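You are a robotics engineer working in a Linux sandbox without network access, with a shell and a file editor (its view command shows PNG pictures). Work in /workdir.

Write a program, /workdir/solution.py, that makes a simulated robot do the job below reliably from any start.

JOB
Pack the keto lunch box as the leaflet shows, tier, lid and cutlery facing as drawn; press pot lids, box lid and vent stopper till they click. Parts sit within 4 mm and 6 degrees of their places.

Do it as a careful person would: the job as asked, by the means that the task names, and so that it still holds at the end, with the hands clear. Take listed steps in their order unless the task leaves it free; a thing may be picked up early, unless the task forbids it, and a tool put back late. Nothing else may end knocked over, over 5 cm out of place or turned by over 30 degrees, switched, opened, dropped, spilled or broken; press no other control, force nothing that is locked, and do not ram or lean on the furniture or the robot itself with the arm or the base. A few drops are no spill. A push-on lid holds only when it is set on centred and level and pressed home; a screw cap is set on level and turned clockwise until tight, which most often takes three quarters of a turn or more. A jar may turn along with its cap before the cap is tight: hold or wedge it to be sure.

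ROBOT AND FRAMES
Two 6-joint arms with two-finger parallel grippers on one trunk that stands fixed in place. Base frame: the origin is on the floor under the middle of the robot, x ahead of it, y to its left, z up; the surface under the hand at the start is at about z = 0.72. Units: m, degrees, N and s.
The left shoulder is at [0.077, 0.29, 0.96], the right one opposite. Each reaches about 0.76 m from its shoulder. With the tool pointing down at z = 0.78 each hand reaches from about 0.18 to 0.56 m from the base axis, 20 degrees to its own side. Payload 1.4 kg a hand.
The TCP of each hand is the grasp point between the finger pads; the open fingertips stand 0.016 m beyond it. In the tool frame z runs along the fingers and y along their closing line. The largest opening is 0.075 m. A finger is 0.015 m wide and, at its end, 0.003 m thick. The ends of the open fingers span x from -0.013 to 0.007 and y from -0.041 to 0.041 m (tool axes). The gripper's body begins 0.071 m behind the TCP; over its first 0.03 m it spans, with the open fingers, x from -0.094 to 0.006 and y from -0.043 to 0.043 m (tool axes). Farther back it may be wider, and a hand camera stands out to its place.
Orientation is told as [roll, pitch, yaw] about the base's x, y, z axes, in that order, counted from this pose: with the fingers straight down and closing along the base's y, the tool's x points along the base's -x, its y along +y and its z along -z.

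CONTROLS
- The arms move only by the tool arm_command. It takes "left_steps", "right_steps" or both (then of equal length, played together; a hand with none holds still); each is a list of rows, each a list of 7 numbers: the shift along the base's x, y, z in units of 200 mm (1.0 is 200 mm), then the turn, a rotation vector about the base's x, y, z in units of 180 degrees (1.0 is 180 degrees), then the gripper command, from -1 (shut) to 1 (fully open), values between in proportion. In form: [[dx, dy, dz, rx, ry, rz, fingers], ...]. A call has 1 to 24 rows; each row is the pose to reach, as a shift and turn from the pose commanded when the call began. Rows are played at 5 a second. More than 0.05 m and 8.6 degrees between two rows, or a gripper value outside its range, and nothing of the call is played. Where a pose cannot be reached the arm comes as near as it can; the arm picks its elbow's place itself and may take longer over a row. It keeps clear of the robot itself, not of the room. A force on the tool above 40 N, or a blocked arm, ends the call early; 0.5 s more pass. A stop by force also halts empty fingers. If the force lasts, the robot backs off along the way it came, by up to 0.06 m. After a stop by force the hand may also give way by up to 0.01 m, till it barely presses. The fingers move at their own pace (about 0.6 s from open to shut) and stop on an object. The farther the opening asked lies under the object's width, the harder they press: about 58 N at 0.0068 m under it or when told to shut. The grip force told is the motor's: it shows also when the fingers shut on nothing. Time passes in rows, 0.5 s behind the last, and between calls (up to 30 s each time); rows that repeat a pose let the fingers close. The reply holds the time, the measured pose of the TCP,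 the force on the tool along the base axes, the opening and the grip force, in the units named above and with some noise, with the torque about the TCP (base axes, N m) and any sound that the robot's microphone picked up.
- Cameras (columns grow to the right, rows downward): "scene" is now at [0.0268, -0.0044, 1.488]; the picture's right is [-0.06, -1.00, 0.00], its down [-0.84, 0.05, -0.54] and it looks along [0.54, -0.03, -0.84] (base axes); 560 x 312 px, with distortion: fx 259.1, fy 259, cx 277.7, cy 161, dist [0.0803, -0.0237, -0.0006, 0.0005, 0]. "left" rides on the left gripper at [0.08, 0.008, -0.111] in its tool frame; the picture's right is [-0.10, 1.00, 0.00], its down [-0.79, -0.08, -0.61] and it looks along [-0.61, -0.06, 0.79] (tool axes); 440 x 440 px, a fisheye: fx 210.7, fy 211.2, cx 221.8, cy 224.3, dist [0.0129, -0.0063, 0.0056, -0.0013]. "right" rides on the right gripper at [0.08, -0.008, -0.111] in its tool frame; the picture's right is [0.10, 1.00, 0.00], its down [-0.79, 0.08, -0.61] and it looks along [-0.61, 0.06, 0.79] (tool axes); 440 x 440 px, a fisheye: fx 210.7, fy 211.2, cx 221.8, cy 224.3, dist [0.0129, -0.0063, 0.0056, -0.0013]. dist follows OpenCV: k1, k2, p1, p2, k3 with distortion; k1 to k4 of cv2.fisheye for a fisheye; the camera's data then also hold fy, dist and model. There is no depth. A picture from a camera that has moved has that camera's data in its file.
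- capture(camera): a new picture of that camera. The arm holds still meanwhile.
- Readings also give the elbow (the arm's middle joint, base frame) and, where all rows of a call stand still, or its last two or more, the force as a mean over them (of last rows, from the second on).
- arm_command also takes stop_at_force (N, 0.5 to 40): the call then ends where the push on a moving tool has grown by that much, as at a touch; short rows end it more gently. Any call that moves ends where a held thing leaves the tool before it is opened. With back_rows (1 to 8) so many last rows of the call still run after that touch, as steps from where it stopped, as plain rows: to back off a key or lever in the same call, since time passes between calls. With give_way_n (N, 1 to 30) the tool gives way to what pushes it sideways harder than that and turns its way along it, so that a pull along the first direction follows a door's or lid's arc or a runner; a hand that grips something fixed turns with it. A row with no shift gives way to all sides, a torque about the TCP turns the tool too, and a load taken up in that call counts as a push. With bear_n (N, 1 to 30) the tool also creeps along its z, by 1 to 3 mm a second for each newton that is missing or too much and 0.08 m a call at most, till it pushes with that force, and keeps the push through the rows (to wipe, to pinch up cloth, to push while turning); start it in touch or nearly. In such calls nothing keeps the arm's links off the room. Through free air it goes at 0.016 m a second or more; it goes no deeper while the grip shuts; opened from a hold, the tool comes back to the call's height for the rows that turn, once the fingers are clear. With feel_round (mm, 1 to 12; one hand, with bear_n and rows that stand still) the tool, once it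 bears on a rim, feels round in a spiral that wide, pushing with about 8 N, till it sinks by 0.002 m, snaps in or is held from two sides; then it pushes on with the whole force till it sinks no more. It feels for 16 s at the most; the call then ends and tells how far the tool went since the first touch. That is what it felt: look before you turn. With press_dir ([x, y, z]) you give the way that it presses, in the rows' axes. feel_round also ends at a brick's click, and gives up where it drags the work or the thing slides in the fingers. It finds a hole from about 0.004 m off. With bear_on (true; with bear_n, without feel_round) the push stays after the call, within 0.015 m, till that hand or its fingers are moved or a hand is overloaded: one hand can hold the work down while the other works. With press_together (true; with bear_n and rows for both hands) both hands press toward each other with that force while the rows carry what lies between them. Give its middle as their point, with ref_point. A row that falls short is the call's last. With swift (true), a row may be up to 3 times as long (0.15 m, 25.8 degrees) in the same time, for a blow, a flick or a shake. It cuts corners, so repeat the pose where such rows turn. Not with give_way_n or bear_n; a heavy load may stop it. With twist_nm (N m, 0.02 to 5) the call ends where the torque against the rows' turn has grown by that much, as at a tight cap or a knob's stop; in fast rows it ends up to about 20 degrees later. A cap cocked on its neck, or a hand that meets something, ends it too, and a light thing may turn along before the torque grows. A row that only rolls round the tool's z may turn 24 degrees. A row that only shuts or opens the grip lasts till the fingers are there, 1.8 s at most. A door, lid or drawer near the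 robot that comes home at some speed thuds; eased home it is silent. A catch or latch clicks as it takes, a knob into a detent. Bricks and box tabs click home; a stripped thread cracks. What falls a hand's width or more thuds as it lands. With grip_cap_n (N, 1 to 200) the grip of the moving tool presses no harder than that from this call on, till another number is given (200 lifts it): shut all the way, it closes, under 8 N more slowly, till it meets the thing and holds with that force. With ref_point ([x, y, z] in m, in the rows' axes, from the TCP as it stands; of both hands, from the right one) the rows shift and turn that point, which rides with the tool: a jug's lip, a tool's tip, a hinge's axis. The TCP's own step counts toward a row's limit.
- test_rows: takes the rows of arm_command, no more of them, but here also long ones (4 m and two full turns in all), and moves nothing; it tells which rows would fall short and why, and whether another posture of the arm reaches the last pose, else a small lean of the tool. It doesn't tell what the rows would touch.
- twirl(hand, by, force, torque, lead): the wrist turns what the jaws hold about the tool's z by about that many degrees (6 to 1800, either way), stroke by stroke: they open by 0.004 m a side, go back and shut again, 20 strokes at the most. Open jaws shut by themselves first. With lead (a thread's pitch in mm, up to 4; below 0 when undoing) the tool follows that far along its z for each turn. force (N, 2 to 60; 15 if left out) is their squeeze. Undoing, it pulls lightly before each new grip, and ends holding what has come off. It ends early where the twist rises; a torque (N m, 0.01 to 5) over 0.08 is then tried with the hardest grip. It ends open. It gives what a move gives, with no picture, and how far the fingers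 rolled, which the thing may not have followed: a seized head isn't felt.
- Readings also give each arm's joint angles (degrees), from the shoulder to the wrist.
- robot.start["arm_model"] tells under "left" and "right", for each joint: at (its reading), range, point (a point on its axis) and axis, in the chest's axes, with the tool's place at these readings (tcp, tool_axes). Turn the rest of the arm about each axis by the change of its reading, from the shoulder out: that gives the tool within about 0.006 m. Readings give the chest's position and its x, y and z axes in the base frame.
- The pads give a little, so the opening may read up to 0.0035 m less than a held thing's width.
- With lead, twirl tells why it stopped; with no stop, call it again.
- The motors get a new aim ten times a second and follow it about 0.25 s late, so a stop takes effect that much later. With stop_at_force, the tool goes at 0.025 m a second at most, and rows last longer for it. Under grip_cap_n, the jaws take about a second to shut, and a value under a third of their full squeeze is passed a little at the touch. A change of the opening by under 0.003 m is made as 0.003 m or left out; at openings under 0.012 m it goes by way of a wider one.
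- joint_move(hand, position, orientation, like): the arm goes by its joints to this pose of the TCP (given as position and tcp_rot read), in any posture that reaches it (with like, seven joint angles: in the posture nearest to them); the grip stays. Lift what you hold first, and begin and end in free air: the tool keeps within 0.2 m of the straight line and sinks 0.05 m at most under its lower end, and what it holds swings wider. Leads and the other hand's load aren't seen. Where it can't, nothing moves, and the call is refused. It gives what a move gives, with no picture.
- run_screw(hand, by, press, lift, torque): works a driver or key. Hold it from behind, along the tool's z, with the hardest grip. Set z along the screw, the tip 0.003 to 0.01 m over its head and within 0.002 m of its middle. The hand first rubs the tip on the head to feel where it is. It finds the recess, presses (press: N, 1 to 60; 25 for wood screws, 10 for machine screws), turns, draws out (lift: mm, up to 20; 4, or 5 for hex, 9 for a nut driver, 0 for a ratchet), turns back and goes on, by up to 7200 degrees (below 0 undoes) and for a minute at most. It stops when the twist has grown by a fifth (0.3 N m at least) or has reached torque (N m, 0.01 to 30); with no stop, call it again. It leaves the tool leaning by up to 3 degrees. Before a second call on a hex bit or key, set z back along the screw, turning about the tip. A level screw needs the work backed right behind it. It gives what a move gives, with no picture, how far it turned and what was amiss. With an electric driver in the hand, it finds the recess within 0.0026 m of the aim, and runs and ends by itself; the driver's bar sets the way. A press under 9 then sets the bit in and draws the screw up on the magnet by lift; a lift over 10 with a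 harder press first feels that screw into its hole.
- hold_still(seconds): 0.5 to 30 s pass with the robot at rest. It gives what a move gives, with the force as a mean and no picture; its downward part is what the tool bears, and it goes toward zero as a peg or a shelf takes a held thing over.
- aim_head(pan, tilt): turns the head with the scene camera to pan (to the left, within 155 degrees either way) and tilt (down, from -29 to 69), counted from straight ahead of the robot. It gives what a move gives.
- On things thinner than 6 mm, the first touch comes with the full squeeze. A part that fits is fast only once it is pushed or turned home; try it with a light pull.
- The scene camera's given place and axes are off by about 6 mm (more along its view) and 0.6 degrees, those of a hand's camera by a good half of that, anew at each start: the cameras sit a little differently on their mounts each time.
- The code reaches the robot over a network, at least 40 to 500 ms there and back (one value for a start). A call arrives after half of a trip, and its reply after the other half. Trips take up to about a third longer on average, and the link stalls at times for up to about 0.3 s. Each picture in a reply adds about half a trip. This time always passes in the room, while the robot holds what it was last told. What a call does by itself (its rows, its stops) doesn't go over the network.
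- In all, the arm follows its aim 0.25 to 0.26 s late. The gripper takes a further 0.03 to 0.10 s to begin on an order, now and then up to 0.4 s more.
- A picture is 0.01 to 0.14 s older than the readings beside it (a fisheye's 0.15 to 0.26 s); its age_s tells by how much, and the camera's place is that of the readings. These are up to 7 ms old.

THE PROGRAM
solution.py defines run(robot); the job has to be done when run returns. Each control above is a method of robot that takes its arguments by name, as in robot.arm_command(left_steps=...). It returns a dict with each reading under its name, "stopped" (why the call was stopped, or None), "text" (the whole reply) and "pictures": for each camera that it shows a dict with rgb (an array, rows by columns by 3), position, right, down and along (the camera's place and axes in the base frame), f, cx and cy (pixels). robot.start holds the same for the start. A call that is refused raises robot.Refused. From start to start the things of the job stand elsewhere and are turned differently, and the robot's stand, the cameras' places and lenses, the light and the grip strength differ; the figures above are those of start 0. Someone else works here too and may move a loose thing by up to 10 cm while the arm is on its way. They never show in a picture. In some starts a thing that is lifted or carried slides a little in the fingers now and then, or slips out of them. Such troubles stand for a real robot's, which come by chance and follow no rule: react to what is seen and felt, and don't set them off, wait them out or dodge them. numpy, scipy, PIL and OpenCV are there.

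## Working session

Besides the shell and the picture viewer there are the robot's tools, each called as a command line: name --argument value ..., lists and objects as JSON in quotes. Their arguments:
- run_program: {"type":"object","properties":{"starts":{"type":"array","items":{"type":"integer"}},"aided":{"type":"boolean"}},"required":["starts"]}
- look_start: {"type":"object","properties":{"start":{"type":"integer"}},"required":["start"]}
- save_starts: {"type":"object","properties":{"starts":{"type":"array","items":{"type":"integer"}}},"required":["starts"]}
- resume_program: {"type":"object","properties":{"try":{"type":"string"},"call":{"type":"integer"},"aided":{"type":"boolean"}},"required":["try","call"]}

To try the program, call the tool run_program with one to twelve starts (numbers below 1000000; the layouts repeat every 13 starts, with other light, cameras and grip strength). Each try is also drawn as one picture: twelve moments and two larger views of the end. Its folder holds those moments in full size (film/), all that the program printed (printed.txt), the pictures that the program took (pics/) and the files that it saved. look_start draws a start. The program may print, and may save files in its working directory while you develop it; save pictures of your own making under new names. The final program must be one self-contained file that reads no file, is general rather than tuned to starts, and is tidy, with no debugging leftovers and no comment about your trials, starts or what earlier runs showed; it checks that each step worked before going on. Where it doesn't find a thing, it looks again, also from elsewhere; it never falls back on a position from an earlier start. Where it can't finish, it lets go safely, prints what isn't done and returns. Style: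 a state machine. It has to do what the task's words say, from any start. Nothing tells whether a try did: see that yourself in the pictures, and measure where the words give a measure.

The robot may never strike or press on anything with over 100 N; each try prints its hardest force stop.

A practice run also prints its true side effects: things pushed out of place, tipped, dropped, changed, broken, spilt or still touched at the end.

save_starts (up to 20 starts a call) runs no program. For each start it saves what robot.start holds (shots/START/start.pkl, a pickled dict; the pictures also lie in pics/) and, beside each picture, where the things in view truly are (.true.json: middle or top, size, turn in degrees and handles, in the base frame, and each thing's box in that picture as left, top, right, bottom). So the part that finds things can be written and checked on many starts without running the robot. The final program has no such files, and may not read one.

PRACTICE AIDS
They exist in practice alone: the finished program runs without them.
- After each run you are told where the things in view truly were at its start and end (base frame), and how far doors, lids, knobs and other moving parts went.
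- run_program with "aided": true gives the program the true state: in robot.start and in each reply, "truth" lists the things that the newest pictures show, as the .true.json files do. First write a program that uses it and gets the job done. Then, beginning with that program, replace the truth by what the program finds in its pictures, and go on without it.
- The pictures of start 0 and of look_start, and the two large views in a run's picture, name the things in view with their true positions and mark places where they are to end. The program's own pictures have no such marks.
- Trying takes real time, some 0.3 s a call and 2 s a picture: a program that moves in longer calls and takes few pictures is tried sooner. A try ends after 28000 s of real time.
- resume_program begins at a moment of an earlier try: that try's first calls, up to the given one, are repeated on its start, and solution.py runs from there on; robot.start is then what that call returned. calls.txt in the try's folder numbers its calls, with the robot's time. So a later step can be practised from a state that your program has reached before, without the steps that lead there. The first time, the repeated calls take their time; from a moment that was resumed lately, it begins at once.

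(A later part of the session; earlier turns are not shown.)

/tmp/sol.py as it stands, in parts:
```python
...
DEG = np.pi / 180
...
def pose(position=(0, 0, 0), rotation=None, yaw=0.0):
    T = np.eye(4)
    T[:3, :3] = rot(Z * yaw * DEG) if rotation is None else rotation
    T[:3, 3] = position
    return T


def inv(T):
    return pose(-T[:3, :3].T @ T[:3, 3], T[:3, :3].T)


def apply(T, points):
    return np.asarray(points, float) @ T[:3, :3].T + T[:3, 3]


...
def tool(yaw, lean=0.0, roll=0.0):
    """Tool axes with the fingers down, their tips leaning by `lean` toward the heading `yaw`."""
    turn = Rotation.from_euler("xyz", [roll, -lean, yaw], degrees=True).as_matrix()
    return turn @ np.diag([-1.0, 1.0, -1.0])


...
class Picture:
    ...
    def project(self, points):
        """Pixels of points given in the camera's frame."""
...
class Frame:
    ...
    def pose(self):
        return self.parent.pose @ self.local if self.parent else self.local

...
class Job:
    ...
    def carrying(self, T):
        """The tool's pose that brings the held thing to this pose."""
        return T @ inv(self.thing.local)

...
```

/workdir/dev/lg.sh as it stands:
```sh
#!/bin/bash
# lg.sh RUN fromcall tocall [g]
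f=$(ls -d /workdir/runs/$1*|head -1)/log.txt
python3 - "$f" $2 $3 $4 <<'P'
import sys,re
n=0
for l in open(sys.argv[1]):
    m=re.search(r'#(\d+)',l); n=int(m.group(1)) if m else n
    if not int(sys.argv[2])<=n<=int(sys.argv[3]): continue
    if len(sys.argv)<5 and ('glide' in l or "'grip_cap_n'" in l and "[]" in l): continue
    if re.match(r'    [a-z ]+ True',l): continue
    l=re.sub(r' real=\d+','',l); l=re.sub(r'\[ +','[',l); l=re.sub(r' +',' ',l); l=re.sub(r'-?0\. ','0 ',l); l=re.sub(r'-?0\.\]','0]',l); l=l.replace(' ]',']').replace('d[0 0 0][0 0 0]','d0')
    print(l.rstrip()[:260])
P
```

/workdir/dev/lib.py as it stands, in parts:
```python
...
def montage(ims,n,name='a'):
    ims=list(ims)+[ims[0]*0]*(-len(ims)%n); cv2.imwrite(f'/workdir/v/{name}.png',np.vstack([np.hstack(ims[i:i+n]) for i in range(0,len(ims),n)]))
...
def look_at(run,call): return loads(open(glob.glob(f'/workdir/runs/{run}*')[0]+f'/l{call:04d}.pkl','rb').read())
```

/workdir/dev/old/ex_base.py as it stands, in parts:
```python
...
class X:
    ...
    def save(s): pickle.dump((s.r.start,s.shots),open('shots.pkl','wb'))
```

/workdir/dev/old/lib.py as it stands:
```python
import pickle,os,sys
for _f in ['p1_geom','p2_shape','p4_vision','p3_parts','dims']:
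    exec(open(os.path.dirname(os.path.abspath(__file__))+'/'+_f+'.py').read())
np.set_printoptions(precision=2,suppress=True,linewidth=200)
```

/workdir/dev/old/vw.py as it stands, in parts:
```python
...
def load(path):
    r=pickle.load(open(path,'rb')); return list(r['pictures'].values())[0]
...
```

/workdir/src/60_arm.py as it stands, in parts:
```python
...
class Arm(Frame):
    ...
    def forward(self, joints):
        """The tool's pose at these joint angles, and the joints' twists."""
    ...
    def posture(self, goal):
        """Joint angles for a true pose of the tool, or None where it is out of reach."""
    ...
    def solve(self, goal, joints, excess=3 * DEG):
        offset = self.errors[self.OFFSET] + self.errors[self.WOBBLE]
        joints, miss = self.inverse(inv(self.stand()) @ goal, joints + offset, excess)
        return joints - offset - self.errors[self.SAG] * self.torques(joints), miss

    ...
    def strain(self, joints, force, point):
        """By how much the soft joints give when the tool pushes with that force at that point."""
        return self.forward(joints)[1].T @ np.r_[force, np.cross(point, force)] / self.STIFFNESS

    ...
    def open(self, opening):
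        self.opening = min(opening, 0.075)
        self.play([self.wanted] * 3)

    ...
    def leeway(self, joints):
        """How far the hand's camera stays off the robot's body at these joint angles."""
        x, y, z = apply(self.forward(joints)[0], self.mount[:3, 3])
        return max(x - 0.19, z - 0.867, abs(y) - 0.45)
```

```bash
cd /workdir && grep -E "NO PLAN|calls" /tmp/mock.txt; ls runs; ls runs/020_start3 | head -30; dev/lg.sh 020_start3 0 1000 | cut -c1-230 | sed -n '1,400p' | awk '/pot lid/{f=1} f' | head -70
```

```text
8 NO PLAN 6 egg
8 calls 564 pics 200 rows 5748 cpu 135
002_start0
003_start0
004_start0
005_start0
006_start0
007_start0
008_start0
008_start1
008_start5
009_start2
009_start3
010_start2
011_start0
011_start2
012_start1
012_start10
012_start11
012_start12
012_start3
012_start4
012_start6
012_start7
012_start8
012_start9
013_start1
014_start0
014_start2
014_start3
014_start4
014_start5
015_start3
015_start5
015_start7
016_start3
016_start5
016_start7
017_start0
017_start3
018_start0
018_start2
018_start3
018_start4
018_start5
019_start1
020_start0
020_start1
020_start2
020_start3
020_start4
calls.txt
film
film.png
l0003.pkl
l0006.pkl
l0008.pkl
l0011.pkl
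l0013.pkl
l0015.pkl
l0017.pkl
l0019.pkl
l0024.pkl
l0027.pkl
l0029.pkl
l0033.pkl
l0035.pkl
l0040.pkl
l0042.pkl
l0044.pkl
l0049.pkl
l0052.pkl
l0054.pkl
l0057.pkl
l0059.pkl
l0064.pkl
l0066.pkl
l0068.pkl
l0070.pkl
l0075.pkl
l0078.pkl
plan 9 pot lid #96 t=305
 grasp right lean 32 yaw -12 -> 18 [644.5 -402.4 744.5] [367.9 -296.6 774.2]
approach 9 pot lid #96 t=305
 look #98 cam[1.1 1.5 0.1] | pot lid 58 0.86 d0
pick 9 pot lid #98 t=314
 look #100 cam[0.9 1. -0.2] | pot lid 58 0.78 d[-0.2 0 0][0 0 0]
 look #104 cam[0.4 0.3 -0.7]
carry 9 pot lid #105 t=340
 look #107 cam[0.6 0.6 0] | pot lid 43 0.83 d0 | off[180.5 -224.3 51.5][0.3 0.8 -29.9] lift 50.2 Fz -3.3 w 47.9
 look #109 cam[0.1 0.1 -0.3] | box 87 0.54 d[-0.3 0.2 -0.1][0 0 0] | pot lid 43 0.83 d0 | off[-2.5 -2.1 59.4][0.2 0.6 -1.5] lift 59.7 Fz -1.4 w 47.9
align 9 pot lid #110 t=353
 look #112 cam[0.4 0.3 0] | box 85 0.39 d[-0.1 0 -0.1][0 0 0] | pot lid 42 0.76 d0 | off[0.1 0.1 10.8][-0.1 0.1 -0.3] lift 10.8 Fz 0.2 w 47.9
lower 9 pot lid #112 t=358
 look #114 cam[0.2 0.8 0] | box 80 0.35 d[-0.1 0.1 -0.1][0 0 0] | pot lid 42 0.74 d[-1.5 0.3 0.3][1.1 7.1 0] | off[0.9 -0.6 4.6][0.9 6.7 -0.2] lift 7.5 Fz 5.7 w 47.8
 rub #115 2 N miss [1.8 0.1 0.7][-0.1 -0.5 0.4] F [3.1, 0.8, -2.0]
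 look #117 cam[0.3 0.6 -0.1] | box 74 0.38 d[0 0 -0.1][0 0 0] | pot lid 43 0.75 d[-1.3 0.2 0.6][0.6 5.5 0] | off[1.4 0.1 3.5][0.5 4.9 0] lift 5.6 Fz 2.1 w 47.8
align 9 pot lid #118 t=383
 look #120 cam[0.4 0.7 0.2] | box 73 0.48 d0 | pot lid 43 0.77 d0 | off[0 1.1 10.3][0.1 0.3 -0.1] lift 10.4 Fz -0.7 w 47.6
lower 9 pot lid #120 t=388
 look #122 cam[0.5 0.9 0.3] | box 56 0.58 d0 | pot lid 20 0.78 d0 | off[7.9 -0.8 7.8][-0.1 -1.9 0.4] lift 8.6 Fz 3.2 w 47.6
 rub #123 2 N miss [5.3 0.5 3.9][0 -1.4 0.2] F [2.0, 1.0, -2.5]
 look #125 cam[0.4 1. 0] | box 75 0.41 d0 | pot lid 0 0.00 d0 | off[0.7 0.1 2.2][0.1 -0.3 -0.1] lift 2.3 Fz 3.6 w 47.6
press 9 pot lid #125 t=407
 #126 {} ["right hand out of reach, approached as far as the arm can: row 9 (row 9: the arm would meet the robot's body; short by 0.004 m and 1.0 degrees)"] w 0.0476 g 32.2 F [1.7, -0.4, 9.3]
recover 9 pot lid #126 t=410
 #127 {} ["right hand out of reach, approached as far as the arm can: row 1 (row 1: the arm would meet the robot's body; short by 0.009 m and 0.0 degrees)"] w 0.0476 g 31.4 F [-0.1, 0.7, 9.2]
recover 9 pot lid #127 t=411
 #128 {} ["right hand out of reach, approached as far as the arm can: row 1 (row 1: the arm would meet the robot's body; short by 0.009 m and 0.0 degrees)"] w 0.0476 g 31.7 F [1.0, -0.1, 8.9]
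recover 9 pot lid #128 t=412
 #129 {} ["right hand out of reach, approached as far as the arm can: row 1 (row 1: the arm would meet the robot's body; short by 0.009 m and 0.0 degrees)"] w 0.0476 g 32.0 F [0.7, -0.7, 9.7]
recover 9 pot lid #129 t=413
 #130 {} ["right hand out of reach, approached as far as the arm can: row 1 (row 1: the arm would meet the robot's body; short by 0.009 m and 0.0 degrees)"] w 0.0476 g 31.7 F [1.1, -0.5, 9.4]
recover 9 pot lid #130 t=414
 #131 {} ["right hand out of reach, approached as far as the arm can: row 1 (row 1: the arm would meet the robot's body; short by 0.009 m and 0.0 degrees)"] w 0.0476 g 32.2 F [0.2, -0.1, 9.2]
recover 9 pot lid #131 t=414
 #132 {} ["right hand out of reach, approached as far as the arm can: row 1 (row 1: the arm would meet the robot's body; short by 0.009 m and 0.0 degrees)"] w 0.0476 g 31.4 F [1.2, 0.4, 8.9]
recover 9 pot lid #132 t=415
 #133 {} ["right hand out of reach, approached as far as the arm can: row 1 (row 1: the arm would meet the robot's body; short by 0.009 m and 0.0 degrees)"] w 0.0476 g 32.6 F [0.4, 0.0, 9.2]
recover 9 pot lid #133 t=416
 #134 {} ["right hand out of reach, approached as far as the arm can: row 1 (row 1: the arm would meet the robot's body; short by 0.009 m and 0.0 degrees)"] w 0.0476 g 32.0 F [0.9, 0.5, 8.7]
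recover 9 pot lid #134 t=417
 #135 {} ["right hand out of reach, approached as far as the arm can: row 1 (row 1: the arm would meet the robot's body; short by 0.009 m and 0.0 degrees)"] w 0.0476 g 32.2 F [0.4, 0.0, 9.2]
recover 9 pot lid #135 t=418
 #136 {} ["right hand out of reach, approached as far as the arm can: row 1 (row 1: the arm would meet the robot's body; short by 0.009 m and 0.0 degrees)"] w 0.0476 g 31.8 F [0.9, 0.2, 9.8]
recover 9 pot lid #136 t=419
 #137 {} ["right hand out of reach, approached as far as the arm can: row 1 (row 1: the arm would meet the robot's body; short by 0.009 m and 0.0 degrees)"] w 0.0476 g 31.9 F [0.9, -0.5, 9.4]
recover 9 pot lid #137 t=420
 #138 {} ["right hand out of reach, approached as far as the arm can: row 1 (row 1: the arm would meet the robot's body; short by 0.009 m and 0.0 degrees)"] w 0.0476 g 31.8 F [1.5, -0.1, 8.5]
recover 9 pot lid #138 t=421
finish 9 pot lid #138 t=421
 #139 {} ["right hand out of reach, approached as far as the arm can: row 1 (row 1: the arm would meet the robot's body; short by 0.009 m and 0.0 degrees)"] w 0.0476 g 31.7 F [0.8, -0.2, 9.1]
```

```bash
cd /workdir && cp start0/pics/000_scene.png v/s.png; python3 -c "
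from PIL import Image
a=Image.open('v/s.png'); a=a.resize((a.width*2,a.height*2),Image.LANCZOS); a.save('v/a.png')"; dev/lg.sh 020_start0 0 1000 | grep -vE "^ *look" | cut -c1-170 | head -70
```

```text
survey 0 #0 t=0
next_step 0 #15 t=55
plan 0 box #15 t=55
 grasp right lean 28 yaw 0 -> 0 [607.7 -169.2 763.9] [332.1 -501.3 763.8]
approach 0 box #15 t=55
pick 0 box #17 t=60
carry 0 box #23 t=79
align 0 box #29 t=98
lower 0 box #31 t=104
release 0 box #33 t=110
check 0 box #37 t=119
next_step 13 box #38 t=119
plan 13 tier #38 t=119
 grasp left lean 8 yaw -5 -> -90 [560 290.9 760.1] [354.5 39.4 752.2]
approach 13 tier #39 t=127
pick 13 tier #41 t=131
carry 13 tier #48 t=156
align 13 tier #53 t=169
lower 13 tier #55 t=175
release 13 tier #57 t=181
check 13 tier #61 t=190
 truth [0.273, 0.038, 0.744] [0.72, 0.768] -91.0 0
next_step 13 tier #62 t=190
plan 13 tier #62 t=190
 grasp right lean 4 yaw 90 -> 90 [354.1 40.2 753.3] [410.3 -375.7 820.3]
approach 13 tier #63 t=196
pick 13 tier #65 t=202
carry 13 tier #72 t=226
align 13 tier #78 t=244
lower 13 tier #80 t=250
release 13 tier #82 t=255
check 13 tier #86 t=265
 truth [0.328, -0.375, 0.81] [0.786, 0.834] -90.0 0
next_step 14 tier #91 t=274
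plan 14 almond cup #91 t=274
 grasp right lean 4 yaw -120 -> -55 [483.1 -562.8 758.2] [335.7 -298.6 826.3]
approach 14 almond cup #91 t=274
pick 14 almond cup #93 t=285
carry 14 almond cup #101 t=311
align 14 almond cup #106 t=323
lower 14 almond cup #109 t=334
release 14 almond cup #111 t=340
check 14 almond cup #115 t=349
 truth [0.329, -0.297, 0.809] [0.795, 0.823] -24.0 0
next_step 15 almond cup #120 t=357
plan 15 olive cup #120 t=357
 grasp right lean 24 yaw -24 -> -6 [562. -561. 757.9] [332.4 -374.5 825.5]
approach 15 olive cup #120 t=357
pick 15 olive cup #122 t=369
carry 15 olive cup #129 t=390
align 15 olive cup #134 t=403
lower 15 olive cup #136 t=408
release 15 olive cup #138 t=414
check 15 olive cup #142 t=423
 truth [0.328, -0.376, 0.809] [0.795, 0.823] -73.0 0
next_step 16 olive cup #147 t=434
plan 16 blueberry cup #147 t=434
 grasp right lean 40 yaw -24 -> -42 [640.2 -560.4 756.5] [330.6 -449.4 824.7]
approach 16 blueberry cup #147 t=434
pick 16 blueberry cup #149 t=443
carry 16 blueberry cup #158 t=474
align 16 blueberry cup #163 t=487
lower 16 blueberry cup #166 t=498
release 16 blueberry cup #168 t=504
check 16 blueberry cup #172 t=513
 truth [0.328, -0.452, 0.809] [0.795, 0.823] -109.0 0
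next_step 21 blueberry cup #175 t=518
finish 21 blueberry cup #175 t=518
```

View /workdir/v/a.png

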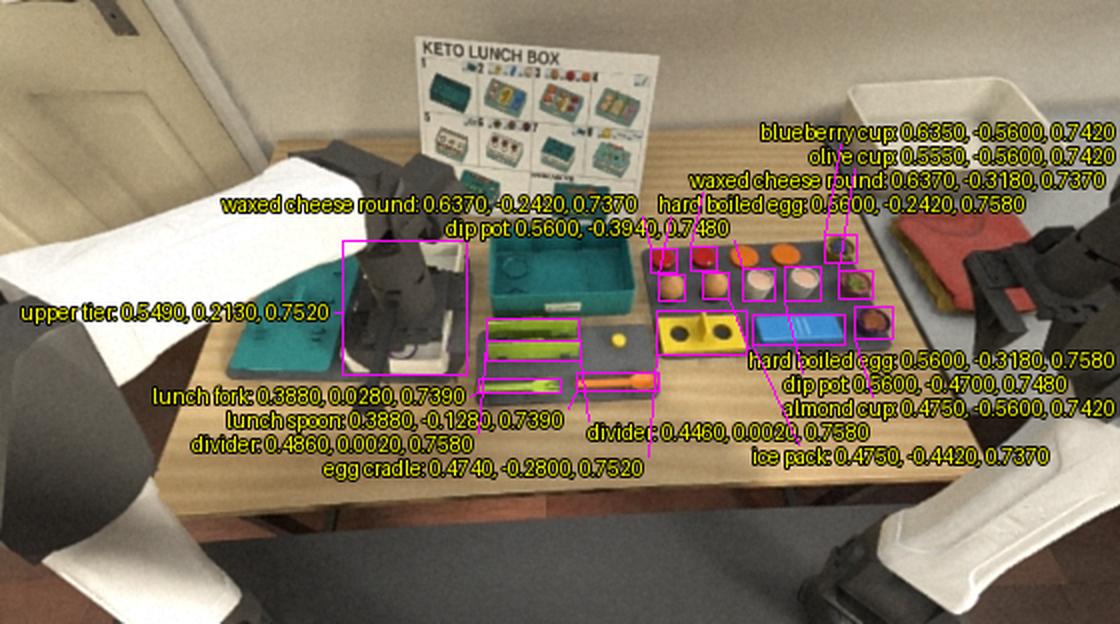

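```bash
cd /workdir && dev/lg.sh 020_start4 0 1000 | awk '/cheese/{f=1} f' | cut -c1-220 | head -50; cat dev/crop.py dev/lib.py dev/cmp.py
```

```text
plan 7 cheese #67 t=215
 grasp right lean 28 yaw 12 -> -18 [621.8 -327.1 747.7] [362.9 -459.3 763.8]
approach 7 cheese #67 t=215
 look #70 cam[1.3 -2.2 0.4] | cheese 56 0.85 d[-0.1 0 0.1][0 0 0] | err[-3.3 -5.5 -1.7] tilt 0.1/0
pick 7 cheese #70 t=226
 look #72 cam[1. -0.1 -0.4] | cheese 48 0.79 d0 | err[-3.3 -5.5 -1.8] tilt 0.1/0
 look #78 cam[0.7 -1.2 0.7] | err[-3.2 -5.9 -2.3] tilt 0.3/0
carry 7 cheese #79 t=258
 look #81 cam[0.3 0.1 -0.3] | cheese 38 0.83 d0 | err[-3.2 -5.1 -1.3] tilt 2.2/2 | off[146.7 241.5 62.5][-0.3 1.8 30.5] lift 61.0 Fz -2.2 w 42.9
 look #83 cam[0.3 0.4 -0.2] | box 93 0.82 d[-0.2 -0.1 0.1][0 0 0] | cheese 38 0.77 d0 | err[-4.5 -5.3 -0.1] tilt 1.4/1 | off[-0.9 3.8 72.4][0.2 1.1 1.] lift 72.8 Fz -0.7 w 42.9
align 7 cheese #84 t=270
 look #88 cam[0.1 -0.4 0.3] | box 80 0.75 d[-0.1 0.1 0][0 0 0] | cheese 38 0.74 d0 | err[-3.6 -5.5 -0.2] tilt 0.6/0 | off[-0.8 0.2 6.4][0 0.2 0.2] lift 6.5 Fz 0.0 w 42.9
lower 7 cheese #88 t=286
 look #90 cam[0.3 0.9 0] | box 72 0.71 d[-0.1 0 0][0 0 0] | cheese 38 0.70 d0 | err[-4.2 -5.5 -0.7] tilt 0.7/1 | off[3.4 0.1 -0.1][-0.1 -0.8 0] lift 0.1 Fz 0.2 w 42.9
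release 7 cheese #90 t=292
check 7 cheese #94 t=301
 look #95 cam[-0.2 -0.9 -0.1] | box 105 0.82 d[-0.2 0 0][0 0 0] | cheese 33 0.84 d[3.8 0.9 -4.5][-0.9 -5.6 0] | err[-1.3 -5.6 -4.1] tilt 5.4/0 | off[6.7 1.3 -4.5][-0.9 -5.6 0.1] lift -2.4 Fz -4.5 w 50.9
 look #97 cam[1. 0.8 -0.3] | box 83 0.91 d[0.4 0.1 0.1][0 0 0] | cheese 47 0.85 d[-2.5 -1.1 1.8][-0.6 -1.5 0] | err[-4.2 -5.5 -2.5] tilt 7.0/0 | off[4.1 0.2 -2.9][-1.5 -7.1 0.1] lift -0.2 Fz -0.8 w 50.9
 look #99 cam[0.1 -1. 0.1] | box 134 0.91 d[-0.1 0 0.1][0 0 0] | cheese 36 0.91 d[-1.9 3.2 -6.9][-1.6 5.9 0] | err[-2.8 -2.5 -9.5] tilt 3.5/0 | off[3. 3.2 -10.1][-3.1 -1.1 -0.1] lift -8.9 Fz -0.9 w 50.9
 truth [0.373, -0.456, 0.751] [0.742, 0.761] -121.0 0
next_step 7 cheese #99 t=312
plan 7 cheese #99 t=312
 grasp right lean 32 yaw -17 -> -18 [367. -456.6 753.7] [362.6 -458.9 763.9]
approach 7 cheese #99 t=312
 look #101 cam[0 -0.6 0.3] | cheese 33 0.85 d[0.7 -3.1 8.][2.5 2.4 0] | err[-3.6 -5.3 -1.3] tilt 1.8/0
pick 7 cheese #101 t=318
 look #103 cam[0 -0.4 0] | cheese 42 0.36 d[1. -0.3 0.1][1.2 -3. 0] | err[-3.3 -6. -1.3] tilt 1.4/0
 look #109 cam[0.3 0.8 -0.1] | err[-3.8 -6.1 -1.5] tilt 0.8/0
carry 7 cheese #110 t=350
 look #112 cam[0.2 0.5 -0.4] | cheese 43 0.76 d[-0.7 -0.2 -2.3][0.1 -0.6 0] | err[-3.9 -4.6 0.4] tilt 2.6/3 | off[-4. -8.1 62.9][-1.3 1.7 -1.] lift 63.8 Fz -3.9 w 42.9
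 look #114 cam[0.4 -0.7 0.2] | box 83 0.83 d0 | cheese 43 0.74 d0 | err[-4.5 -5. 0.6] tilt 2.0/3 | off[-1.2 -7.9 67.1][-1.1 1.1 -1.] lift 67.7 Fz -1.9 w 42.9
align 7 cheese #116 t=364
 look #119 cam[0.2 0.1 0.2] | box 78 0.79 d0 | cheese 43 0.74 d0 | err[-4.4 -5. -0.4] tilt 0.3/1 | off[0.7 0.3 7.1][0 -0.3 0.2] lift 7.2 Fz -0.2 w 42.9
lower 7 cheese #119 t=375
 look #121 cam[0.1 0 -0.1] | box 75 0.79 d0 | cheese 43 0.66 d0 | err[-4.6 -4.9 -0.2] tilt 0.5/1 | off[2.8 0.5 0.4][0.2 -0.8 0.1] lift 0.7 Fz -0.4 w 42.9
release 7 cheese #121 t=381
check 7 cheese #125 t=390
 look #126 cam[0.3 0.5 -0.1] | box 93 0.85 d[0.1 -0.2 0][0 0 0] | cheese 56 0.56 d[0.3 -0.7 -0.4][0 -0.1 0] | err[-5.2 -4.9 0.1] tilt 0.4/0 | off[2.4 0.4 -0.4][0 -0.1 0.2] lift -0.3 Fz -2.8 w 50.9
 look #128 cam[0.5 0.8 0] | box 82 0.91 d[0.4 0.2 0][0 0 0] | cheese 56 0.76 d[0.4 0.1 -0.8][0.2 -0.6 0] | err[-4.7 -5.4 -0.7] tilt 0.5/0 | off[2.8 0.5 -1.2][0.2 -0.7 0.2] lift -0.9 Fz 0.3 w 50.9
 look #130 cam[-0.2 -0.7 0.1] | box 133 0.91 d[-0.1 0.1 0.1][0 0 0] | cheese 34 0.91 d[0.2 3.3 -9.2][-5.5 -0.6 0] | err[-2.4 -2. -10] tilt 5.7/0 | off[3.1 3.8 -10.4][-5.3 -1.4 0.2] lift -8.4 Fz -0.5 w 50.9
 truth [0.373, -0.456, 0.751] [0.742, 0.761] -120.0 0
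next_step 7 cheese #130 t=402
plan 7 cheese #130 t=402
 grasp right lean 27 yaw -4 -> -19 [368.1 -456.5 753.5] [363.1 -459.4 764.]
approach 7 cheese #130 t=402
 look #132 cam[0.3 0.2 -0.2] | cheese 39 0.84 d[5. -1.8 3.4][-4.6 3.3 0] | err[1.7 -5.3 -6.4] tilt 10.5/0
pick 7 cheese #132 t=407
 look #134 cam[0.2 0 0] | cheese 41 0.49 d[0.1 0 1.4][3. -2.2 0] | err[1.5 -5.3 -5.] tilt 7.3/0
 look #138 cam[0.7 0.9 -0.1] | err[2. -5.7 -4.9] tilt 6.2/1
carry 7 cheese #139 t=428
from lib import *
# crop.py RUN half calls... : crop round the step's thing with the fitted outlines
run=sys.argv[1]; h=int(sys.argv[2]); ims=[]; s=max(1,int(240/h))
for c in sys.argv[3:]:
    J,state,truth=look_at(run,int(c)); b=J.bench; t=J.thing; T=[x for x in b.known if x.known]
    shapes=[x.shape for x in T+b.fingers]; pl=[inv(b.camera.pose)@x.pose for x in T+b.fingers]
    rim=b.picture.outlines(shapes,pl,range(len(T))); p=b.picture.project(apply(inv(b.camera.pose)@t.pose,t.shape.middle)).astype(int).clip(h,439-h)
    b.picture.rgb=255*(b.picture.rgb/255*1.25).clip(0,1)**.7
    im=draw(b.picture,rim,s)[(p[1]-h)*s:(p[1]+h)*s,(p[0]-h)*s:(p[0]+h)*s].copy(); cv2.putText(im,f'{c} {state}',(5,20),0,.7,(255,255,255)); ims.append(im)
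montage(ims,min(4,len(ims)))
import pickle,os,sys,glob,time,json
for _f in sorted(glob.glob('/workdir/src/[0-8]*.py')): exec(compile(open(_f).read(),_f,'exec'))
np.set_printoptions(precision=2,suppress=True,linewidth=200)
def draw(pic,rim,s=2):
    im=cv2.resize(pic.rgb[...,::-1].clip(0,255).astype(np.uint8),None,fx=s,fy=s,interpolation=cv2.INTER_CUBIC)
    for p,w in zip(rim.pixel,getattr(rim,'share',np.ones(len(rim.pixel)))): cv2.circle(im,tuple(int(v) for v in ((p+.5)*s-.5)*16),12,(0,255,0) if w>.5 else (0,0,255),-1,cv2.LINE_AA,4)
    return im
def montage(ims,n,name='a'):
    ims=list(ims)+[ims[0]*0]*(-len(ims)%n); cv2.imwrite(f'/workdir/v/{name}.png',np.vstack([np.hstack(ims[i:i+n]) for i in range(0,len(ims),n)]))
NAMES={'upper tier':'tier','dip pot':'pot','hard boiled egg':'egg','waxed cheese round':'cheese','lunch fork':'fork','lunch spoon':'spoon','egg cradle':'cradle'}
def truth_list(things):
    return [(NAMES.get(t['name'],t['name']),pose([*t['centre'][:2],t['foot_top_z'][0]],yaw=t['yaw'])) for t in things]
def true_world(i):
    O=[]
    for f in sorted(glob.glob(f'/workdir/shots/{i%13}/pics/*.true.json')):
        for n,T in truth_list(json.load(open(f))['things']):
            if not any(n==m and norm(T[:3,3]-U[:3,3])<.01 for m,U in O): O.append((n,T))
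    d=dict(O); R=d['cradle']@pose([-.474,.28,0]); Tt=d['tier']
    return O+[('box',pose([.6053,-.0498,.72],yaw=-90)),('lid',Tt@pose([0,.1886,0])),('pot lid',R@pose([.6365,-.394,0])),('pot lid',R@pose([.6365,-.47,0])),('stopper',pose([.4645,-.1403,.728])),
      ('right tray',R@pose([.5543,-.4,-.008])),('middle tray',pose([.435,-.0506,.72])),('left tray',Tt@pose([0,.094,-.008]))]
def load_pics(d):
    out=[]
    for f in sorted(glob.glob(f'/workdir/runs/{d}/pics/*.png'),key=lambda f:(int(os.path.basename(f).split('_')[0]),f)):
        if not os.path.exists(f[:-3]+'json'): continue
        j=json.load(open(f[:-3]+'json')); j['rgb']=cv2.imread(f)[...,::-1]; b=os.path.basename(f)[:-4].split('_'); j['call']=int(b[0]); j['cam']=b[1]; out.append(j)
    return out
def start_of(i):
    class Rb: start=pickle.load(open(f'/workdir/shots/{i}/start.pkl','rb'))
    return Rb
def replay(run,i,extra=None):
    """EKF over a recorded tour; gives views with per-picture refitted poses of the things in the camera's frame"""
    B=Belief(); arms={h:Arm(B,start_of(i),h) for h in('left','right')}; things=[]
    for a in arms.values(): a.limits[2,0]=0.05
    for n,T in true_world(i):
        if 'tray' in n: continue
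        t=Thing(B,n,SHAPES[n]); s=spread(3,.3,.1,1) if n in('box','lid','pot lid','stopper') else spread(.4,.3,.1,.3)
        if n=='divider': s=np.array([.001,.002,.0003,.06,.002,.01])
        t.put(None,T,s); things.append(t)
    views=[]; pics=load_pics(run); light={}
    for p in pics:
        if p['cam']=='scene': continue
        light.setdefault(p['cam'],Picture(p).table_light())
    for p in pics:
        if p['cam']=='scene': continue
        a=arms[p['cam']]; pic=Picture(p,light[p['cam']]); T=pic.camera@inv(a.mount)
        e=a.errors.copy(); a.errors=e*0; q=a.posture(T); a.errors=e
        if q is None: q=a.inverse(T,a.joints)[0]
        a.wanted=q; a.arrive(T,q)
        before=a.camera.pose
        B.observe(pic,a.camera,things+a.fingers)
        views.append(dict(p=p,pic=pic,cam=p['cam'],call=p['call'],C=a.camera.pose,tool=a.pose,rim=B.rim,jump=untwist(inv(before)@a.camera.pose),
                          seen={k:(t.shown,round(t.match,2)) for k,t in enumerate(things) if t.shown>=10},rel=[inv(a.camera.pose)@t.pose for t in things]))
    return B,arms,things,views
def ortho(v,k,area,z,s=6,axes=(0,1,2)):
    T=v['rel'][k]; x=np.arange(area[0],area[1],1/s); y=np.arange(area[3],area[2],-1/s)
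    P=np.zeros((len(y),len(x),3)); P[...,axes[0]]=x; P[...,axes[1]]=y[:,None]; P[...,axes[2]]=z
    Q=apply(T,P*MM); px=v['pic'].project(Q); im=v['pic'].sample(px); ok=v['pic'].shows(px)&(Q[...,2]>0)
    return im*ok[...,None]
def grid(im,area,s=6,step=10,gain=1.0):
    im=np.ascontiguousarray((im*gain)[...,::-1].clip(0,255).astype(np.uint8)); o=im.copy()
    for x in range(int(np.ceil(area[0]/step))*step,int(area[1])+1,step):
        u=int((x-area[0])*s); cv2.line(o,(u,0),(u,im.shape[0]),(255,255,255),1); cv2.putText(im,str(x),(u+2,10),0,.35,(0,255,255))
    for y in range(int(np.ceil(area[2]/step))*step,int(area[3])+1,step):
        u=int((area[3]-y)*s); cv2.line(o,(0,u),(im.shape[1],u),(255,255,255),1); cv2.putText(im,str(y),(2,u-2),0,.35,(0,255,255))
    return cv2.addWeighted(im,.85,o,.15,0)
def load_views():
    V=pickle.load(open('/workdir/dev/views.pkl','rb'))
    for v in V: v['pic']=Picture(v['p'],v['light'])
    return V
def best_views(V,name,point,n,normal=Z,minmatch=.6,hide=True):
    R=[]
    for v in V:
        for k,nm in enumerate(v['names']):
            if nm!=name or v['match'][k]<minmatch: continue
            Q=apply(v['rel'][k],np.array(point)*MM); eye=inv(v['rel'][k])[:3,3]
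            if not v['pic'].shows(v['pic'].project(Q)) or Q[2]<0: continue
            if hide and any(SHAPES[m].hides(inv(T)[:3,3],apply(inv(T),Q[None]),-.001)[0] for m,T in zip(v['names'],v['rel'])): continue
            R.append((dot(unit(eye-np.array(point)*MM),normal)/norm(Q)**2,v,k))
    R.sort(key=lambda r:-r[0]); return [(v,k) for _,v,k in R[:n]]
class Tape:
    class Refused(Exception): pass
    def __init__(s,run): s.start,s.tape=pickle.load(open(f'/workdir/runs/{run}/tape.pkl','rb')); s.n=0
    def __getattr__(s,name):
        def call(**k):
            while s.tape[s.n][0]!=name:
                if name=='arm_command': return s.last
                s.n+=1
            s.n+=1; r=s.tape[s.n-1][2]
            if name=='arm_command': s.last=r
            return r
        return call
OFFLINE=True; OPT={}
_h=open('/workdir/dev/hook.py').read(); exec(_h[_h.index('import io,zlib'):_h.index('_cap=Bench')])
class Spy: pass
def look_at(run,call): return loads(open(glob.glob(f'/workdir/runs/{run}*')[0]+f'/l{call:04d}.pkl','rb').read())
from lib import *
# cmp.py RUN:CALL:half[:root] ... : fits under slack 0 and 3
ims=[]
for a in sys.argv[1:]:
    run,c,h,*r=a.split(':'); h=int(h); J,state,truth=look_at(run,int(c)); b=J.bench; t=J.root if r else J.thing
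    steady=[x for x in b.known if x is not t and x is not J.thing]; b.belief.observe(b.picture,b.camera,steady,b.others(*steady))
    p=b.picture.project(apply(inv(b.camera.pose)@t.pose,t.shape.middle)).astype(int).clip(h,439-h); s=max(1,round(200/h))
    F=[b.belief.fit(b.picture,b.camera,[t],b.others(t),k*k*t.freedom) for k in(0,3)]
    b.picture.rgb=255*(b.picture.rgb/255*1.25).clip(0,1)**.7
    for f in F:
        f.rim.share=f.share; im=draw(b.picture,f.rim,s)[(p[1]-h)*s:(p[1]+h)*s,(p[0]-h)*s:(p[0]+h)*s]; im=cv2.resize(im,(400,400),interpolation=cv2.INTER_AREA); cv2.putText(im,f'{c} {state} {f.evidence:.0f}',(5,20),0,.7,(255,255,255)); ims.append(im)
montage(ims,4)
```

```bash
cd /workdir/dev && cat > raw.py <<'E'
from lib import *
# raw.py half RUN:CALL ... : raw crops round the step's thing
h=int(sys.argv[1]); ims=[]
for a in sys.argv[2:]:
    run,c=a.split(':'); J,state,truth=look_at(run,int(c)); b=J.bench; t=J.thing
    p=b.picture.project(apply(inv(b.camera.pose)@t.pose,t.shape.middle)).astype(int).clip(h,439-h)
    im=(b.picture.rgb*1.2)[p[1]-h:p[1]+h,p[0]-h:p[0]+h,::-1].clip(0,255).astype(np.uint8); im=cv2.resize(im,(300,300),interpolation=cv2.INTER_CUBIC)
    cv2.putText(im,f'{c} {state}',(5,20),0,.6,(255,255,255)); ims.append(im)
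montage(ims,4)
E
python3 raw.py 55 020_start4:{70,72,83,90,95,97,99,130}
```

```text
(no output)
```

View /workdir/v/a.png

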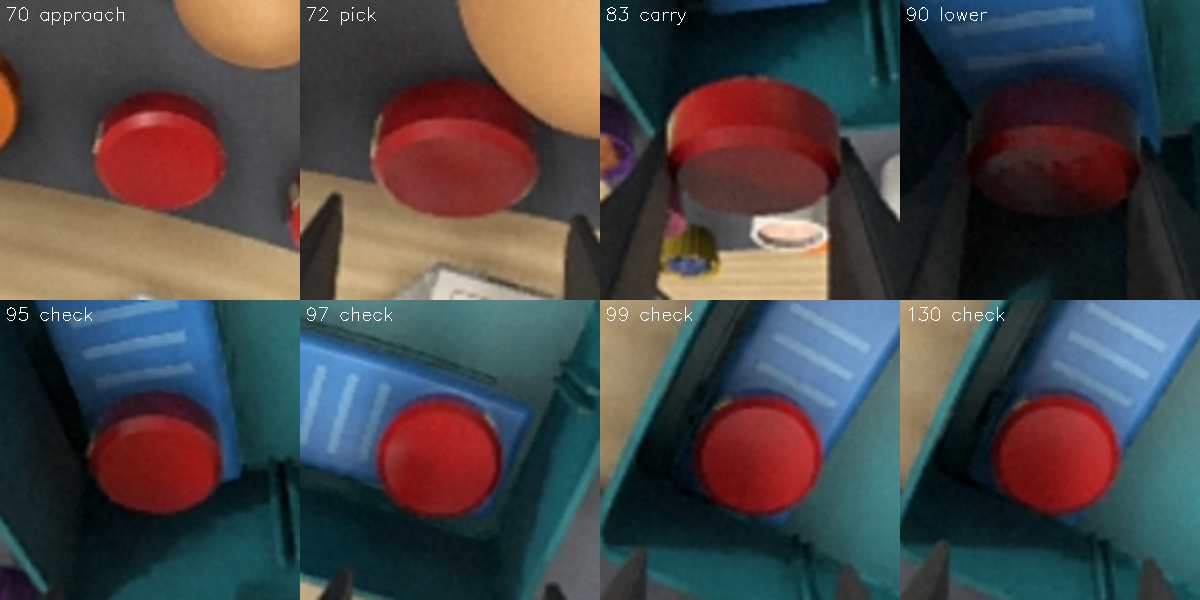

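```bash
cd /workdir/dev && cat ex_probe.py; cat mock.py; cat > t21.py <<'E'
from lib import *
J,state,truth=look_at('020_start3',125); a=J.arm
goal=J.carrying(J.goal); q=a.solve(goal,a.joints)[0]; e=q+a.strain(q,-10*Z,J.goal[:3,3])
for n,j in(('now',a.joints),('wanted',a.wanted),('end',e)):
    T=a.forward(j)[0]; print(n,j/DEG,T[:3,3],apply(T,a.mount[:3,3]),a.leeway(j))
print(a.bias, a.limits/DEG)
P=pickle.load(open('probe.pkl','rb')); print(type(P),len(P),P[:3] if isinstance(P,list) else '')
E
python3 t21.py
```

```text
import pickle
def run(robot):
    B=Belief(); arms={h:Arm(B,robot,h) for h in('left','right')}; rng=np.random.default_rng(int(robot.start['left_position'][0]*1e4)); D=[]; P=[]
    a=arms['right']; arms['left'].move(Job.PARKS['left']); a.move(pose([.33,-.37,.9],tool(0)))
    while len(P)<110:
        T=pose([rng.uniform(.22,.36),rng.uniform(-.52,-.15),rng.uniform(.74,.87)],tool(rng.uniform(-70,70),rng.uniform(0,36)))
        q=a.posture(T)
        if q is None: continue
        r=robot.test_rows(right_steps=[[*(T[:3,3]-a.aim[:3,3])/.2,*rotvec(T@inv(a.aim))/np.pi,1]])
        P.append((T,q,r['text']))
    for G in pose([.3,-.37,.86],tool(-30,10)),pose([.61,-.3,.86],tool(0,20)):
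        a.move(G); q=a.wanted
        for s in (1,-1,1,-1):
            a.play([q+s*2.5*DEG*np.array([1,1,-1,1,1,1])]*2+[q+s*k*DEG*np.array([1,1,-1,1,1,1]) for k in (2,1.5,1,.5,0,0,0)]); D.append(('dead',G[0,3],s,q-a.joints))
        for k in range(8):
            for n,amp in enumerate(([1,1,1,1,1,1],[1.5,1.25,1.25,1.3,1.3,1.3],[2.1,1,1.5,1.6,1,1])):
                a.FRICTION=Arm.FRICTION*amp
                try: a.glide(G@twist(spread(3,3,.3,.3)*rng.normal(size=6)),3); D.append(('glide',G[0,3],n,a.wanted-a.joints,a.miss(a.forward(a.wanted)[0])))
                except robot.Refused: pass
        pickle.dump((P,D),open('data.pkl','wb'))
"""kinematic mock: python3 mock.py layouts... [v]"""
from lib import *
V='v' in sys.argv
def play(self,path,**o):
    J=self.job; J.calls+=(len(path)+23)//24; J.rows+=len(path)
    for q in path:
        self.wanted=self.ordered=self.joints=q; self.correct(0); T=self.pose
        lee=self.leeway(q); J.worst['lee']=min(J.worst.get('lee',1),lee)
        J.worst['lim']=min(J.worst.get('lim',9),np.minimum(q-self.limits[:,0],self.limits[:,1]-q).min()/DEG/1e3)
        if len(path)!=24 or q is path[-1]:
            r=J.bench.room(apply(T,np.vstack(hand_points(self.width))),[J.thing]); J.worst['room']=min(J.worst.get('room',1),r)
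            if J.held and J.state in('carry',):
                if J.thing.position[2]>.76: J.worst['load']=min(J.worst.get('load',1),J.bench.room(apply(J.thing.pose,J.thing.shape.edges[::3,:3]),[J.thing])); J.worst['tilt']=min(J.worst.get('tilt',0),-tilt_of(J.thing.pose)/1e3)
    w=GRIPS[J.thing.name].width if J.thing else 0
    self.width=max(self.opening,w); self.squeeze=99; self.reply={**self.reply,self.side+'_force':[0,0,40]}
Arm.play=play; Arm.press=lambda s,*a:setattr(s,'clicks',1)
def look(self,arm,*s,**k):
    self.job.calls+=1; self.job.pics+=1
    for t in self.things: t.shown,t.match=99,1
Bench.look=look; Bench.face=lambda *a:None
_sh=Arm.shut
def make(i):
    J=Job(start_of(i)); J.bench.job=J; J.calls=J.rows=J.pics=0; J.worst={}
    W=true_world(i)
    for t in J.bench.things:
        k=next(k for k,(n,T) in enumerate(W) if n==t.name); t.put(None,W.pop(k)[1],np.zeros(6)); t.known=True
    for a in J.bench.arms.values(): a.job=J; a.move(J.PARKS[a.side])
    return J
if __name__=='__main__':
  for i in [int(a) for a in sys.argv[1:] if a.isdigit()]:
    J=make(i); state=J.next_step; t0=time.time(); line=''
    if 'up' in sys.argv: only=[0]+list(range(13,21))
    else: only=range(21)
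    while state:
        J.state=state.__name__
        while J.state=='next_step' and J.done<21 and J.done not in only: J.done+=1
        if J.state=='seek': print(i,'NO PLAN',J.done,J.thing.name); J.thing.known=True; J.done+=1; state=J.next_step; continue
        state=state()
        if J.state=='plan' and state==J.approach:
            T=J.thing.pose@J.grasp; U=J.setting(J.goal)@J.grasp; a=J.arm; J.worst={}
            line='%2d %2d %-13s %s lean %3.0f g(%4.0f %4.0f) yaw %4.0f>%4.0f j6 %4.0f>%4.0f'%(i,J.done,J.thing.name,a.side[0],np.degrees(np.arcsin(-T[2,0])),*apply(J.grasp,PINCH)[:2]*1e3,wrap(yaw_of(T)+180),wrap(yaw_of(U)+180),a.posture(T)[5]/DEG,a.posture(U)[5]/DEG)+(' at %s'%(J.goal[:2,3]*1e3).round() if not J.base else '')
        if J.state=='check':
            w={k:round(v*1e3) for k,v in J.worst.items()}
            if V or w['room']<1 or w['lee']<8 or w.get('load',9)<3: print(line,' '.join(f'{k} {v}' for k,v in w.items()))
    print(i,'calls',J.calls,'pics',J.pics,'rows',J.rows,'cpu %.0f'%(time.time()-t0))
now [ -4.87  13.57 159.85 -34.95  73.16 -17.12] [ 0.36 -0.29  0.77] [ 0.23 -0.34  0.8 ] 0.041799999936487586
wanted [ -4.83  14.14 159.79 -35.23  73.28 -17.32] [ 0.36 -0.29  0.77] [ 0.23 -0.34  0.8 ] 0.04164516303239943
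end [ -4.81  16.3  161.47 -27.2   74.61 -16.92] [ 0.31 -0.29  0.74] [ 0.19 -0.34  0.79] -0.0028885381308386138
[ 0. -0.  0.  0. -0. -0.] [[-141.  166.]
 [ -81.  111.]
 [  42.  168.]
 [ -81.   81.]
 [   9.  171.]
 [-111.  111.]]
<class 'list'> 330 [(array([[-0.73,  0.43,  0.53,  0.33],
       [ 0.35,  0.9 , -0.25, -0.36],
       [-0.58,  0.  , -0.81,  0.83],
       [ 0.  ,  0.  ,  0.  ,  1.  ]]), array([-0.13, -0.11,  2.66, -0.01,  1.75,  0.26]), 'every row is in reach'), (array([[-0.87, -0.02,  0.49,  0.3 ],
       [-0.02,  1.  ,  0.01, -0.35],
       [-0.49,  0.  , -0.87,  0.86],
       [ 0.  ,  0.  ,  0.  ,  1.  ]]), array([-0.24, -0.31,  2.62,  0.33,  1.44, -0.23]), 'every row is in reach'), (array([[-0.97,  0.03,  0.26,  0.3 ],
       [ 0.03,  1.  , -0.01, -0.39],
       [-0.26, -0.  , -0.97,  0.83],
       [ 0.  ,  0.  ,  0.  ,  1.  ]]), array([-0.37,  0.06,  2.37,  0.47,  1.49, -0.32]), 'every row is in reach')]
```

```bash
cd /workdir/dev && cat > t21.py <<'E'
from lib import *
J,state,truth=look_at('020_start3',125); a=J.arm
for p in ([.366,-.30,.774],[.295,-.30,.774]):
  for yaw in (0,45,-45,80):
    for lean in (-8,0,4,8,16,28):
        G=pose(p,tool(yaw,lean)); q=a.posture(G)
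        if q is None: print(p,yaw,lean,None); continue
        T=a.forward(q)[0]; s=''
        for F in (2,18,32):
            e=q+a.strain(q,-F*Z,G[:3,3]); U=a.forward(e)[0]; s+=f' | {F}N {((U-T)[:3,3]*1e3).round()} lee {a.leeway(e)*1e3:.0f} lim {np.minimum(e-a.limits[:,0],a.limits[:,1]-e).min()/DEG:.0f}'
        print(p[0],yaw,lean,s)
E
python3 t21.py
```

```text
0.366 0 -8  | 2N [ 0.  0. -3.] lee 99 lim 38 | 18N [  2.   2. -30.] lee 98 lim 44 | 32N [  1.   4. -53.] lee 96 lim 49
0.366 0 0  | 2N [-2.  0. -3.] lee 82 lim 49 | 18N [-15.   2. -25.] lee 74 lim 49 | 32N [-28.   3. -43.] lee 65 lim 48
0.366 0 4  | 2N [-2.  0. -3.] lee 74 lim 47 | 18N [-23.   2. -24.] lee 61 lim 45 | 32N [-43.   3. -40.] lee 48 lim 43
0.366 0 8  | 2N [-3.  0. -3.] lee 66 lim 42 | 18N [-32.   2. -23.] lee 48 lim 40 | 32N [-59.   3. -38.] lee 31 lim 38
0.366 0 16  | 2N [-5.  0. -3.] lee 52 lim 33 | 18N [-50.   1. -24.] lee 23 lim 31 | 32N [-90.   2. -36.] lee -3 lim 29
0.366 0 28  | 2N [-8.  0. -4.] lee 34 lim 21 | 18N [-75.   0. -31.] lee -13 lim 18 | 32N [-135.    1.  -41.] lee -23 lim 16
0.366 45 -8  | 2N [-1.  1. -3.] lee 125 lim 42 | 18N [ -7.  13. -30.] lee 120 lim 47 | 32N [-14.  24. -52.] lee 114 lim 51
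0.366 45 0  | 2N [-2.  1. -3.] lee 113 lim 48 | 18N [-20.   9. -25.] lee 101 lim 46 | 32N [-37.  15. -43.] lee 90 lim 45
0.366 45 4  | 2N [-3.  1. -3.] lee 107 lim 45 | 18N [-27.   6. -24.] lee 92 lim 43 | 32N [-49.  11. -40.] lee 77 lim 41
0.366 45 8  | 2N [-4.  0. -3.] lee 101 lim 41 | 18N [-34.   4. -23.] lee 82 lim 39 | 32N [-61.   8. -38.] lee 64 lim 37
0.366 45 16  | 2N [-5.  0. -3.] lee 91 lim 35 | 18N [-47.   1. -24.] lee 62 lim 33 | 32N [-85.   2. -36.] lee 37 lim 31
0.366 45 28  | 2N [-7. -0. -4.] lee 79 lim 26 | 18N [-63.  -1. -28.] lee 35 lim 24 | 32N [-114.   -3.  -39.] lee -1 lim 22
0.366 -45 -8  | 2N [-1. -1. -3.] lee 110 lim 42 | 18N [ -8.  -9. -29.] lee 105 lim 47 | 32N [-16. -17. -50.] lee 99 lim 50
0.366 -45 0  | 2N [-2. -1. -3.] lee 98 lim 48 | 18N [-21.  -5. -25.] lee 86 lim 46 | 32N [-38.  -9. -42.] lee 75 lim 44
0.366 -45 4  | 2N [-3. -0. -3.] lee 92 lim 45 | 18N [-27.  -3. -24.] lee 77 lim 43 | 32N [-50.  -5. -39.] lee 62 lim 41
0.366 -45 8  | 2N [-4. -0. -3.] lee 87 lim 41 | 18N [-34.  -1. -23.] lee 67 lim 39 | 32N [-61.  -2. -38.] lee 50 lim 37
0.366 -45 16  | 2N [-5.  0. -3.] lee 76 lim 35 | 18N [-46.   2. -23.] lee 48 lim 33 | 32N [-84.   3. -36.] lee 24 lim 31
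0.366 -45 28  | 2N [-7.  0. -4.] lee 64 lim 27 | 18N [-62.   3. -28.] lee 23 lim 25 | 32N [-111.    6.  -39.] lee -11 lim 22
0.366 80 -8  | 2N [-3.  2. -3.] lee 161 lim 44 | 18N [-25.  16. -29.] lee 148 lim 43 | 32N [-45.  28. -48.] lee 134 lim 42
0.366 80 0  | 2N [-3.  1. -3.] lee 158 lim 39 | 18N [-31.  10. -26.] lee 141 lim 39 | 32N [-57.  19. -42.] lee 123 lim 39
0.366 80 4  | 2N [-4.  1. -3.] lee 156 lim 37 | 18N [-34.   8. -24.] lee 137 lim 37 | 32N [-62.  14. -40.] lee 117 lim 37
0.366 80 8  | 2N [-4.  1. -3.] lee 155 lim 35 | 18N [-37.   5. -24.] lee 133 lim 36 | 32N [-66.  10. -38.] lee 112 lim 36
0.366 80 16  | 2N [-4.  0. -3.] lee 152 lim 31 | 18N [-40.   1. -23.] lee 126 lim 31 | 32N [-73.   1. -37.] lee 103 lim 32
0.366 80 28  | 2N [-4. -1. -3.] lee 149 lim 24 | 18N [-41.  -6. -25.] lee 120 lim 25 | 32N [-75. -10. -39.] lee 95 lim 25
0.295 0 -8  | 2N [ 1.  0. -2.] lee 29 lim 41 | 18N [  7.   2. -21.] lee 30 lim 39 | 32N [ 12.   3. -36.] lee 31 lim 38
0.295 0 0  | 2N [-1.  0. -2.] lee 16 lim 33 | 18N [ -9.   2. -16.] lee 5 lim 31 | 32N [-17.   3. -27.] lee -1 lim 30
0.295 0 4  | 2N [-2.  0. -2.] lee 11 lim 29 | 18N [-18.   2. -14.] lee 2 lim 27 | 32N [-33.   3. -25.] lee -4 lim 25
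0.295 0 8  | 2N [-3.  0. -2.] lee 5 lim 25 | 18N [-27.   1. -14.] lee -0 lim 23 | 32N [-49.   2. -23.] lee -3 lim 21
0.295 0 16  | 2N [-5.  0. -2.] lee -9 lim 17 | 18N [-45.   1. -15.] lee -8 lim 14 | 32N [-81.   2. -22.] lee -4 lim 12
0.295 0 28  | 2N [-8.  0. -3.] lee -33 lim 5 | 18N [-70.  -0. -23.] lee -27 lim 2 | 32N [-127.   -0.  -29.] lee -14 lim -0
0.295 45 -8  | 2N [-0.  2. -2.] lee 54 lim 36 | 18N [ -1.  14. -20.] lee 53 lim 35 | 32N [ -2.  25. -35.] lee 51 lim 34
0.295 45 0  | 2N [-2.  1. -2.] lee 42 lim 30 | 18N [-14.   9. -16.] lee 34 lim 28 | 32N [-26.  15. -27.] lee 25 lim 27
0.295 45 4  | 2N [-2.  1. -2.] lee 36 lim 27 | 18N [-21.   6. -15.] lee 24 lim 25 | 32N [-39.  11. -25.] lee 12 lim 24
0.295 45 8  | 2N [-3.  0. -2.] lee 31 lim 24 | 18N [-29.   4. -14.] lee 14 lim 22 | 32N [-51.   7. -23.] lee -1 lim 20
0.295 45 16  | 2N [-5.  0. -2.] lee 21 lim 18 | 18N [-42.   1. -15.] lee -6 lim 16 | 32N [-75.   1. -22.] lee -17 lim 14
0.295 45 28  | 2N [-6. -0. -3.] lee 8 lim 10 | 18N [-58.  -1. -19.] lee -32 lim 8 | 32N [-104.   -1.  -26.] lee -30 lim 6
0.295 -45 -8  | 2N [-0. -1. -2.] lee 40 lim 36 | 18N [ -2. -10. -20.] lee 37 lim 35 | 32N [ -4. -18. -34.] lee 34 lim 33
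0.295 -45 0  | 2N [-2. -1. -2.] lee 27 lim 30 | 18N [-15.  -5. -16.] lee 18 lim 28 | 32N [-28.  -9. -27.] lee 10 lim 27
0.295 -45 4  | 2N [-2. -0. -2.] lee 21 lim 27 | 18N [-22.  -3. -14.] lee 9 lim 25 | 32N [-40.  -5. -24.] lee -3 lim 23
0.295 -45 8  | 2N [-3. -0. -2.] lee 16 lim 24 | 18N [-29.  -1. -14.] lee -1 lim 22 | 32N [-52.  -2. -23.] lee -7 lim 20
0.295 -45 16  | 2N [-5.  0. -2.] lee 6 lim 18 | 18N [-41.   1. -15.] lee -11 lim 16 | 32N [-74.   2. -22.] lee -11 lim 14
0.295 -45 28  | 2N [-6.  0. -3.] lee -7 lim 11 | 18N [-55.   2. -19.] lee -31 lim 9 | 32N [-100.    4.  -26.] lee -24 lim 7
0.295 80 -8  | 2N [-2.  2. -2.] lee 91 lim 28 | 18N [-17.  16. -20.] lee 82 lim 27 | 32N [-32.  29. -33.] lee 72 lim 25
0.295 80 0  | 2N [-3.  1. -2.] lee 87 lim 25 | 18N [-25.  10. -16.] lee 73 lim 23 | 32N [-45.  18. -27.] lee 59 lim 22
0.295 80 4  | 2N [-3.  1. -2.] lee 86 lim 24 | 18N [-28.   7. -15.] lee 69 lim 22 | 32N [-51.  13. -25.] lee 53 lim 20
0.295 80 8  | 2N [-3.  1. -2.] lee 84 lim 23 | 18N [-31.   5. -15.] lee 65 lim 21 | 32N [-57.   9. -23.] lee 47 lim 19
0.295 80 16  | 2N [-4.  0. -2.] lee 82 lim 21 | 18N [-35.   1. -14.] lee 59 lim 19 | 32N [-63.   1. -22.] lee 38 lim 17
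0.295 80 28  | 2N [-4. -1. -2.] lee 79 lim 21 | 18N [-35.  -5. -16.] lee 54 lim 19 | 32N [-63.  -9. -24.] lee 32 lim 17
```

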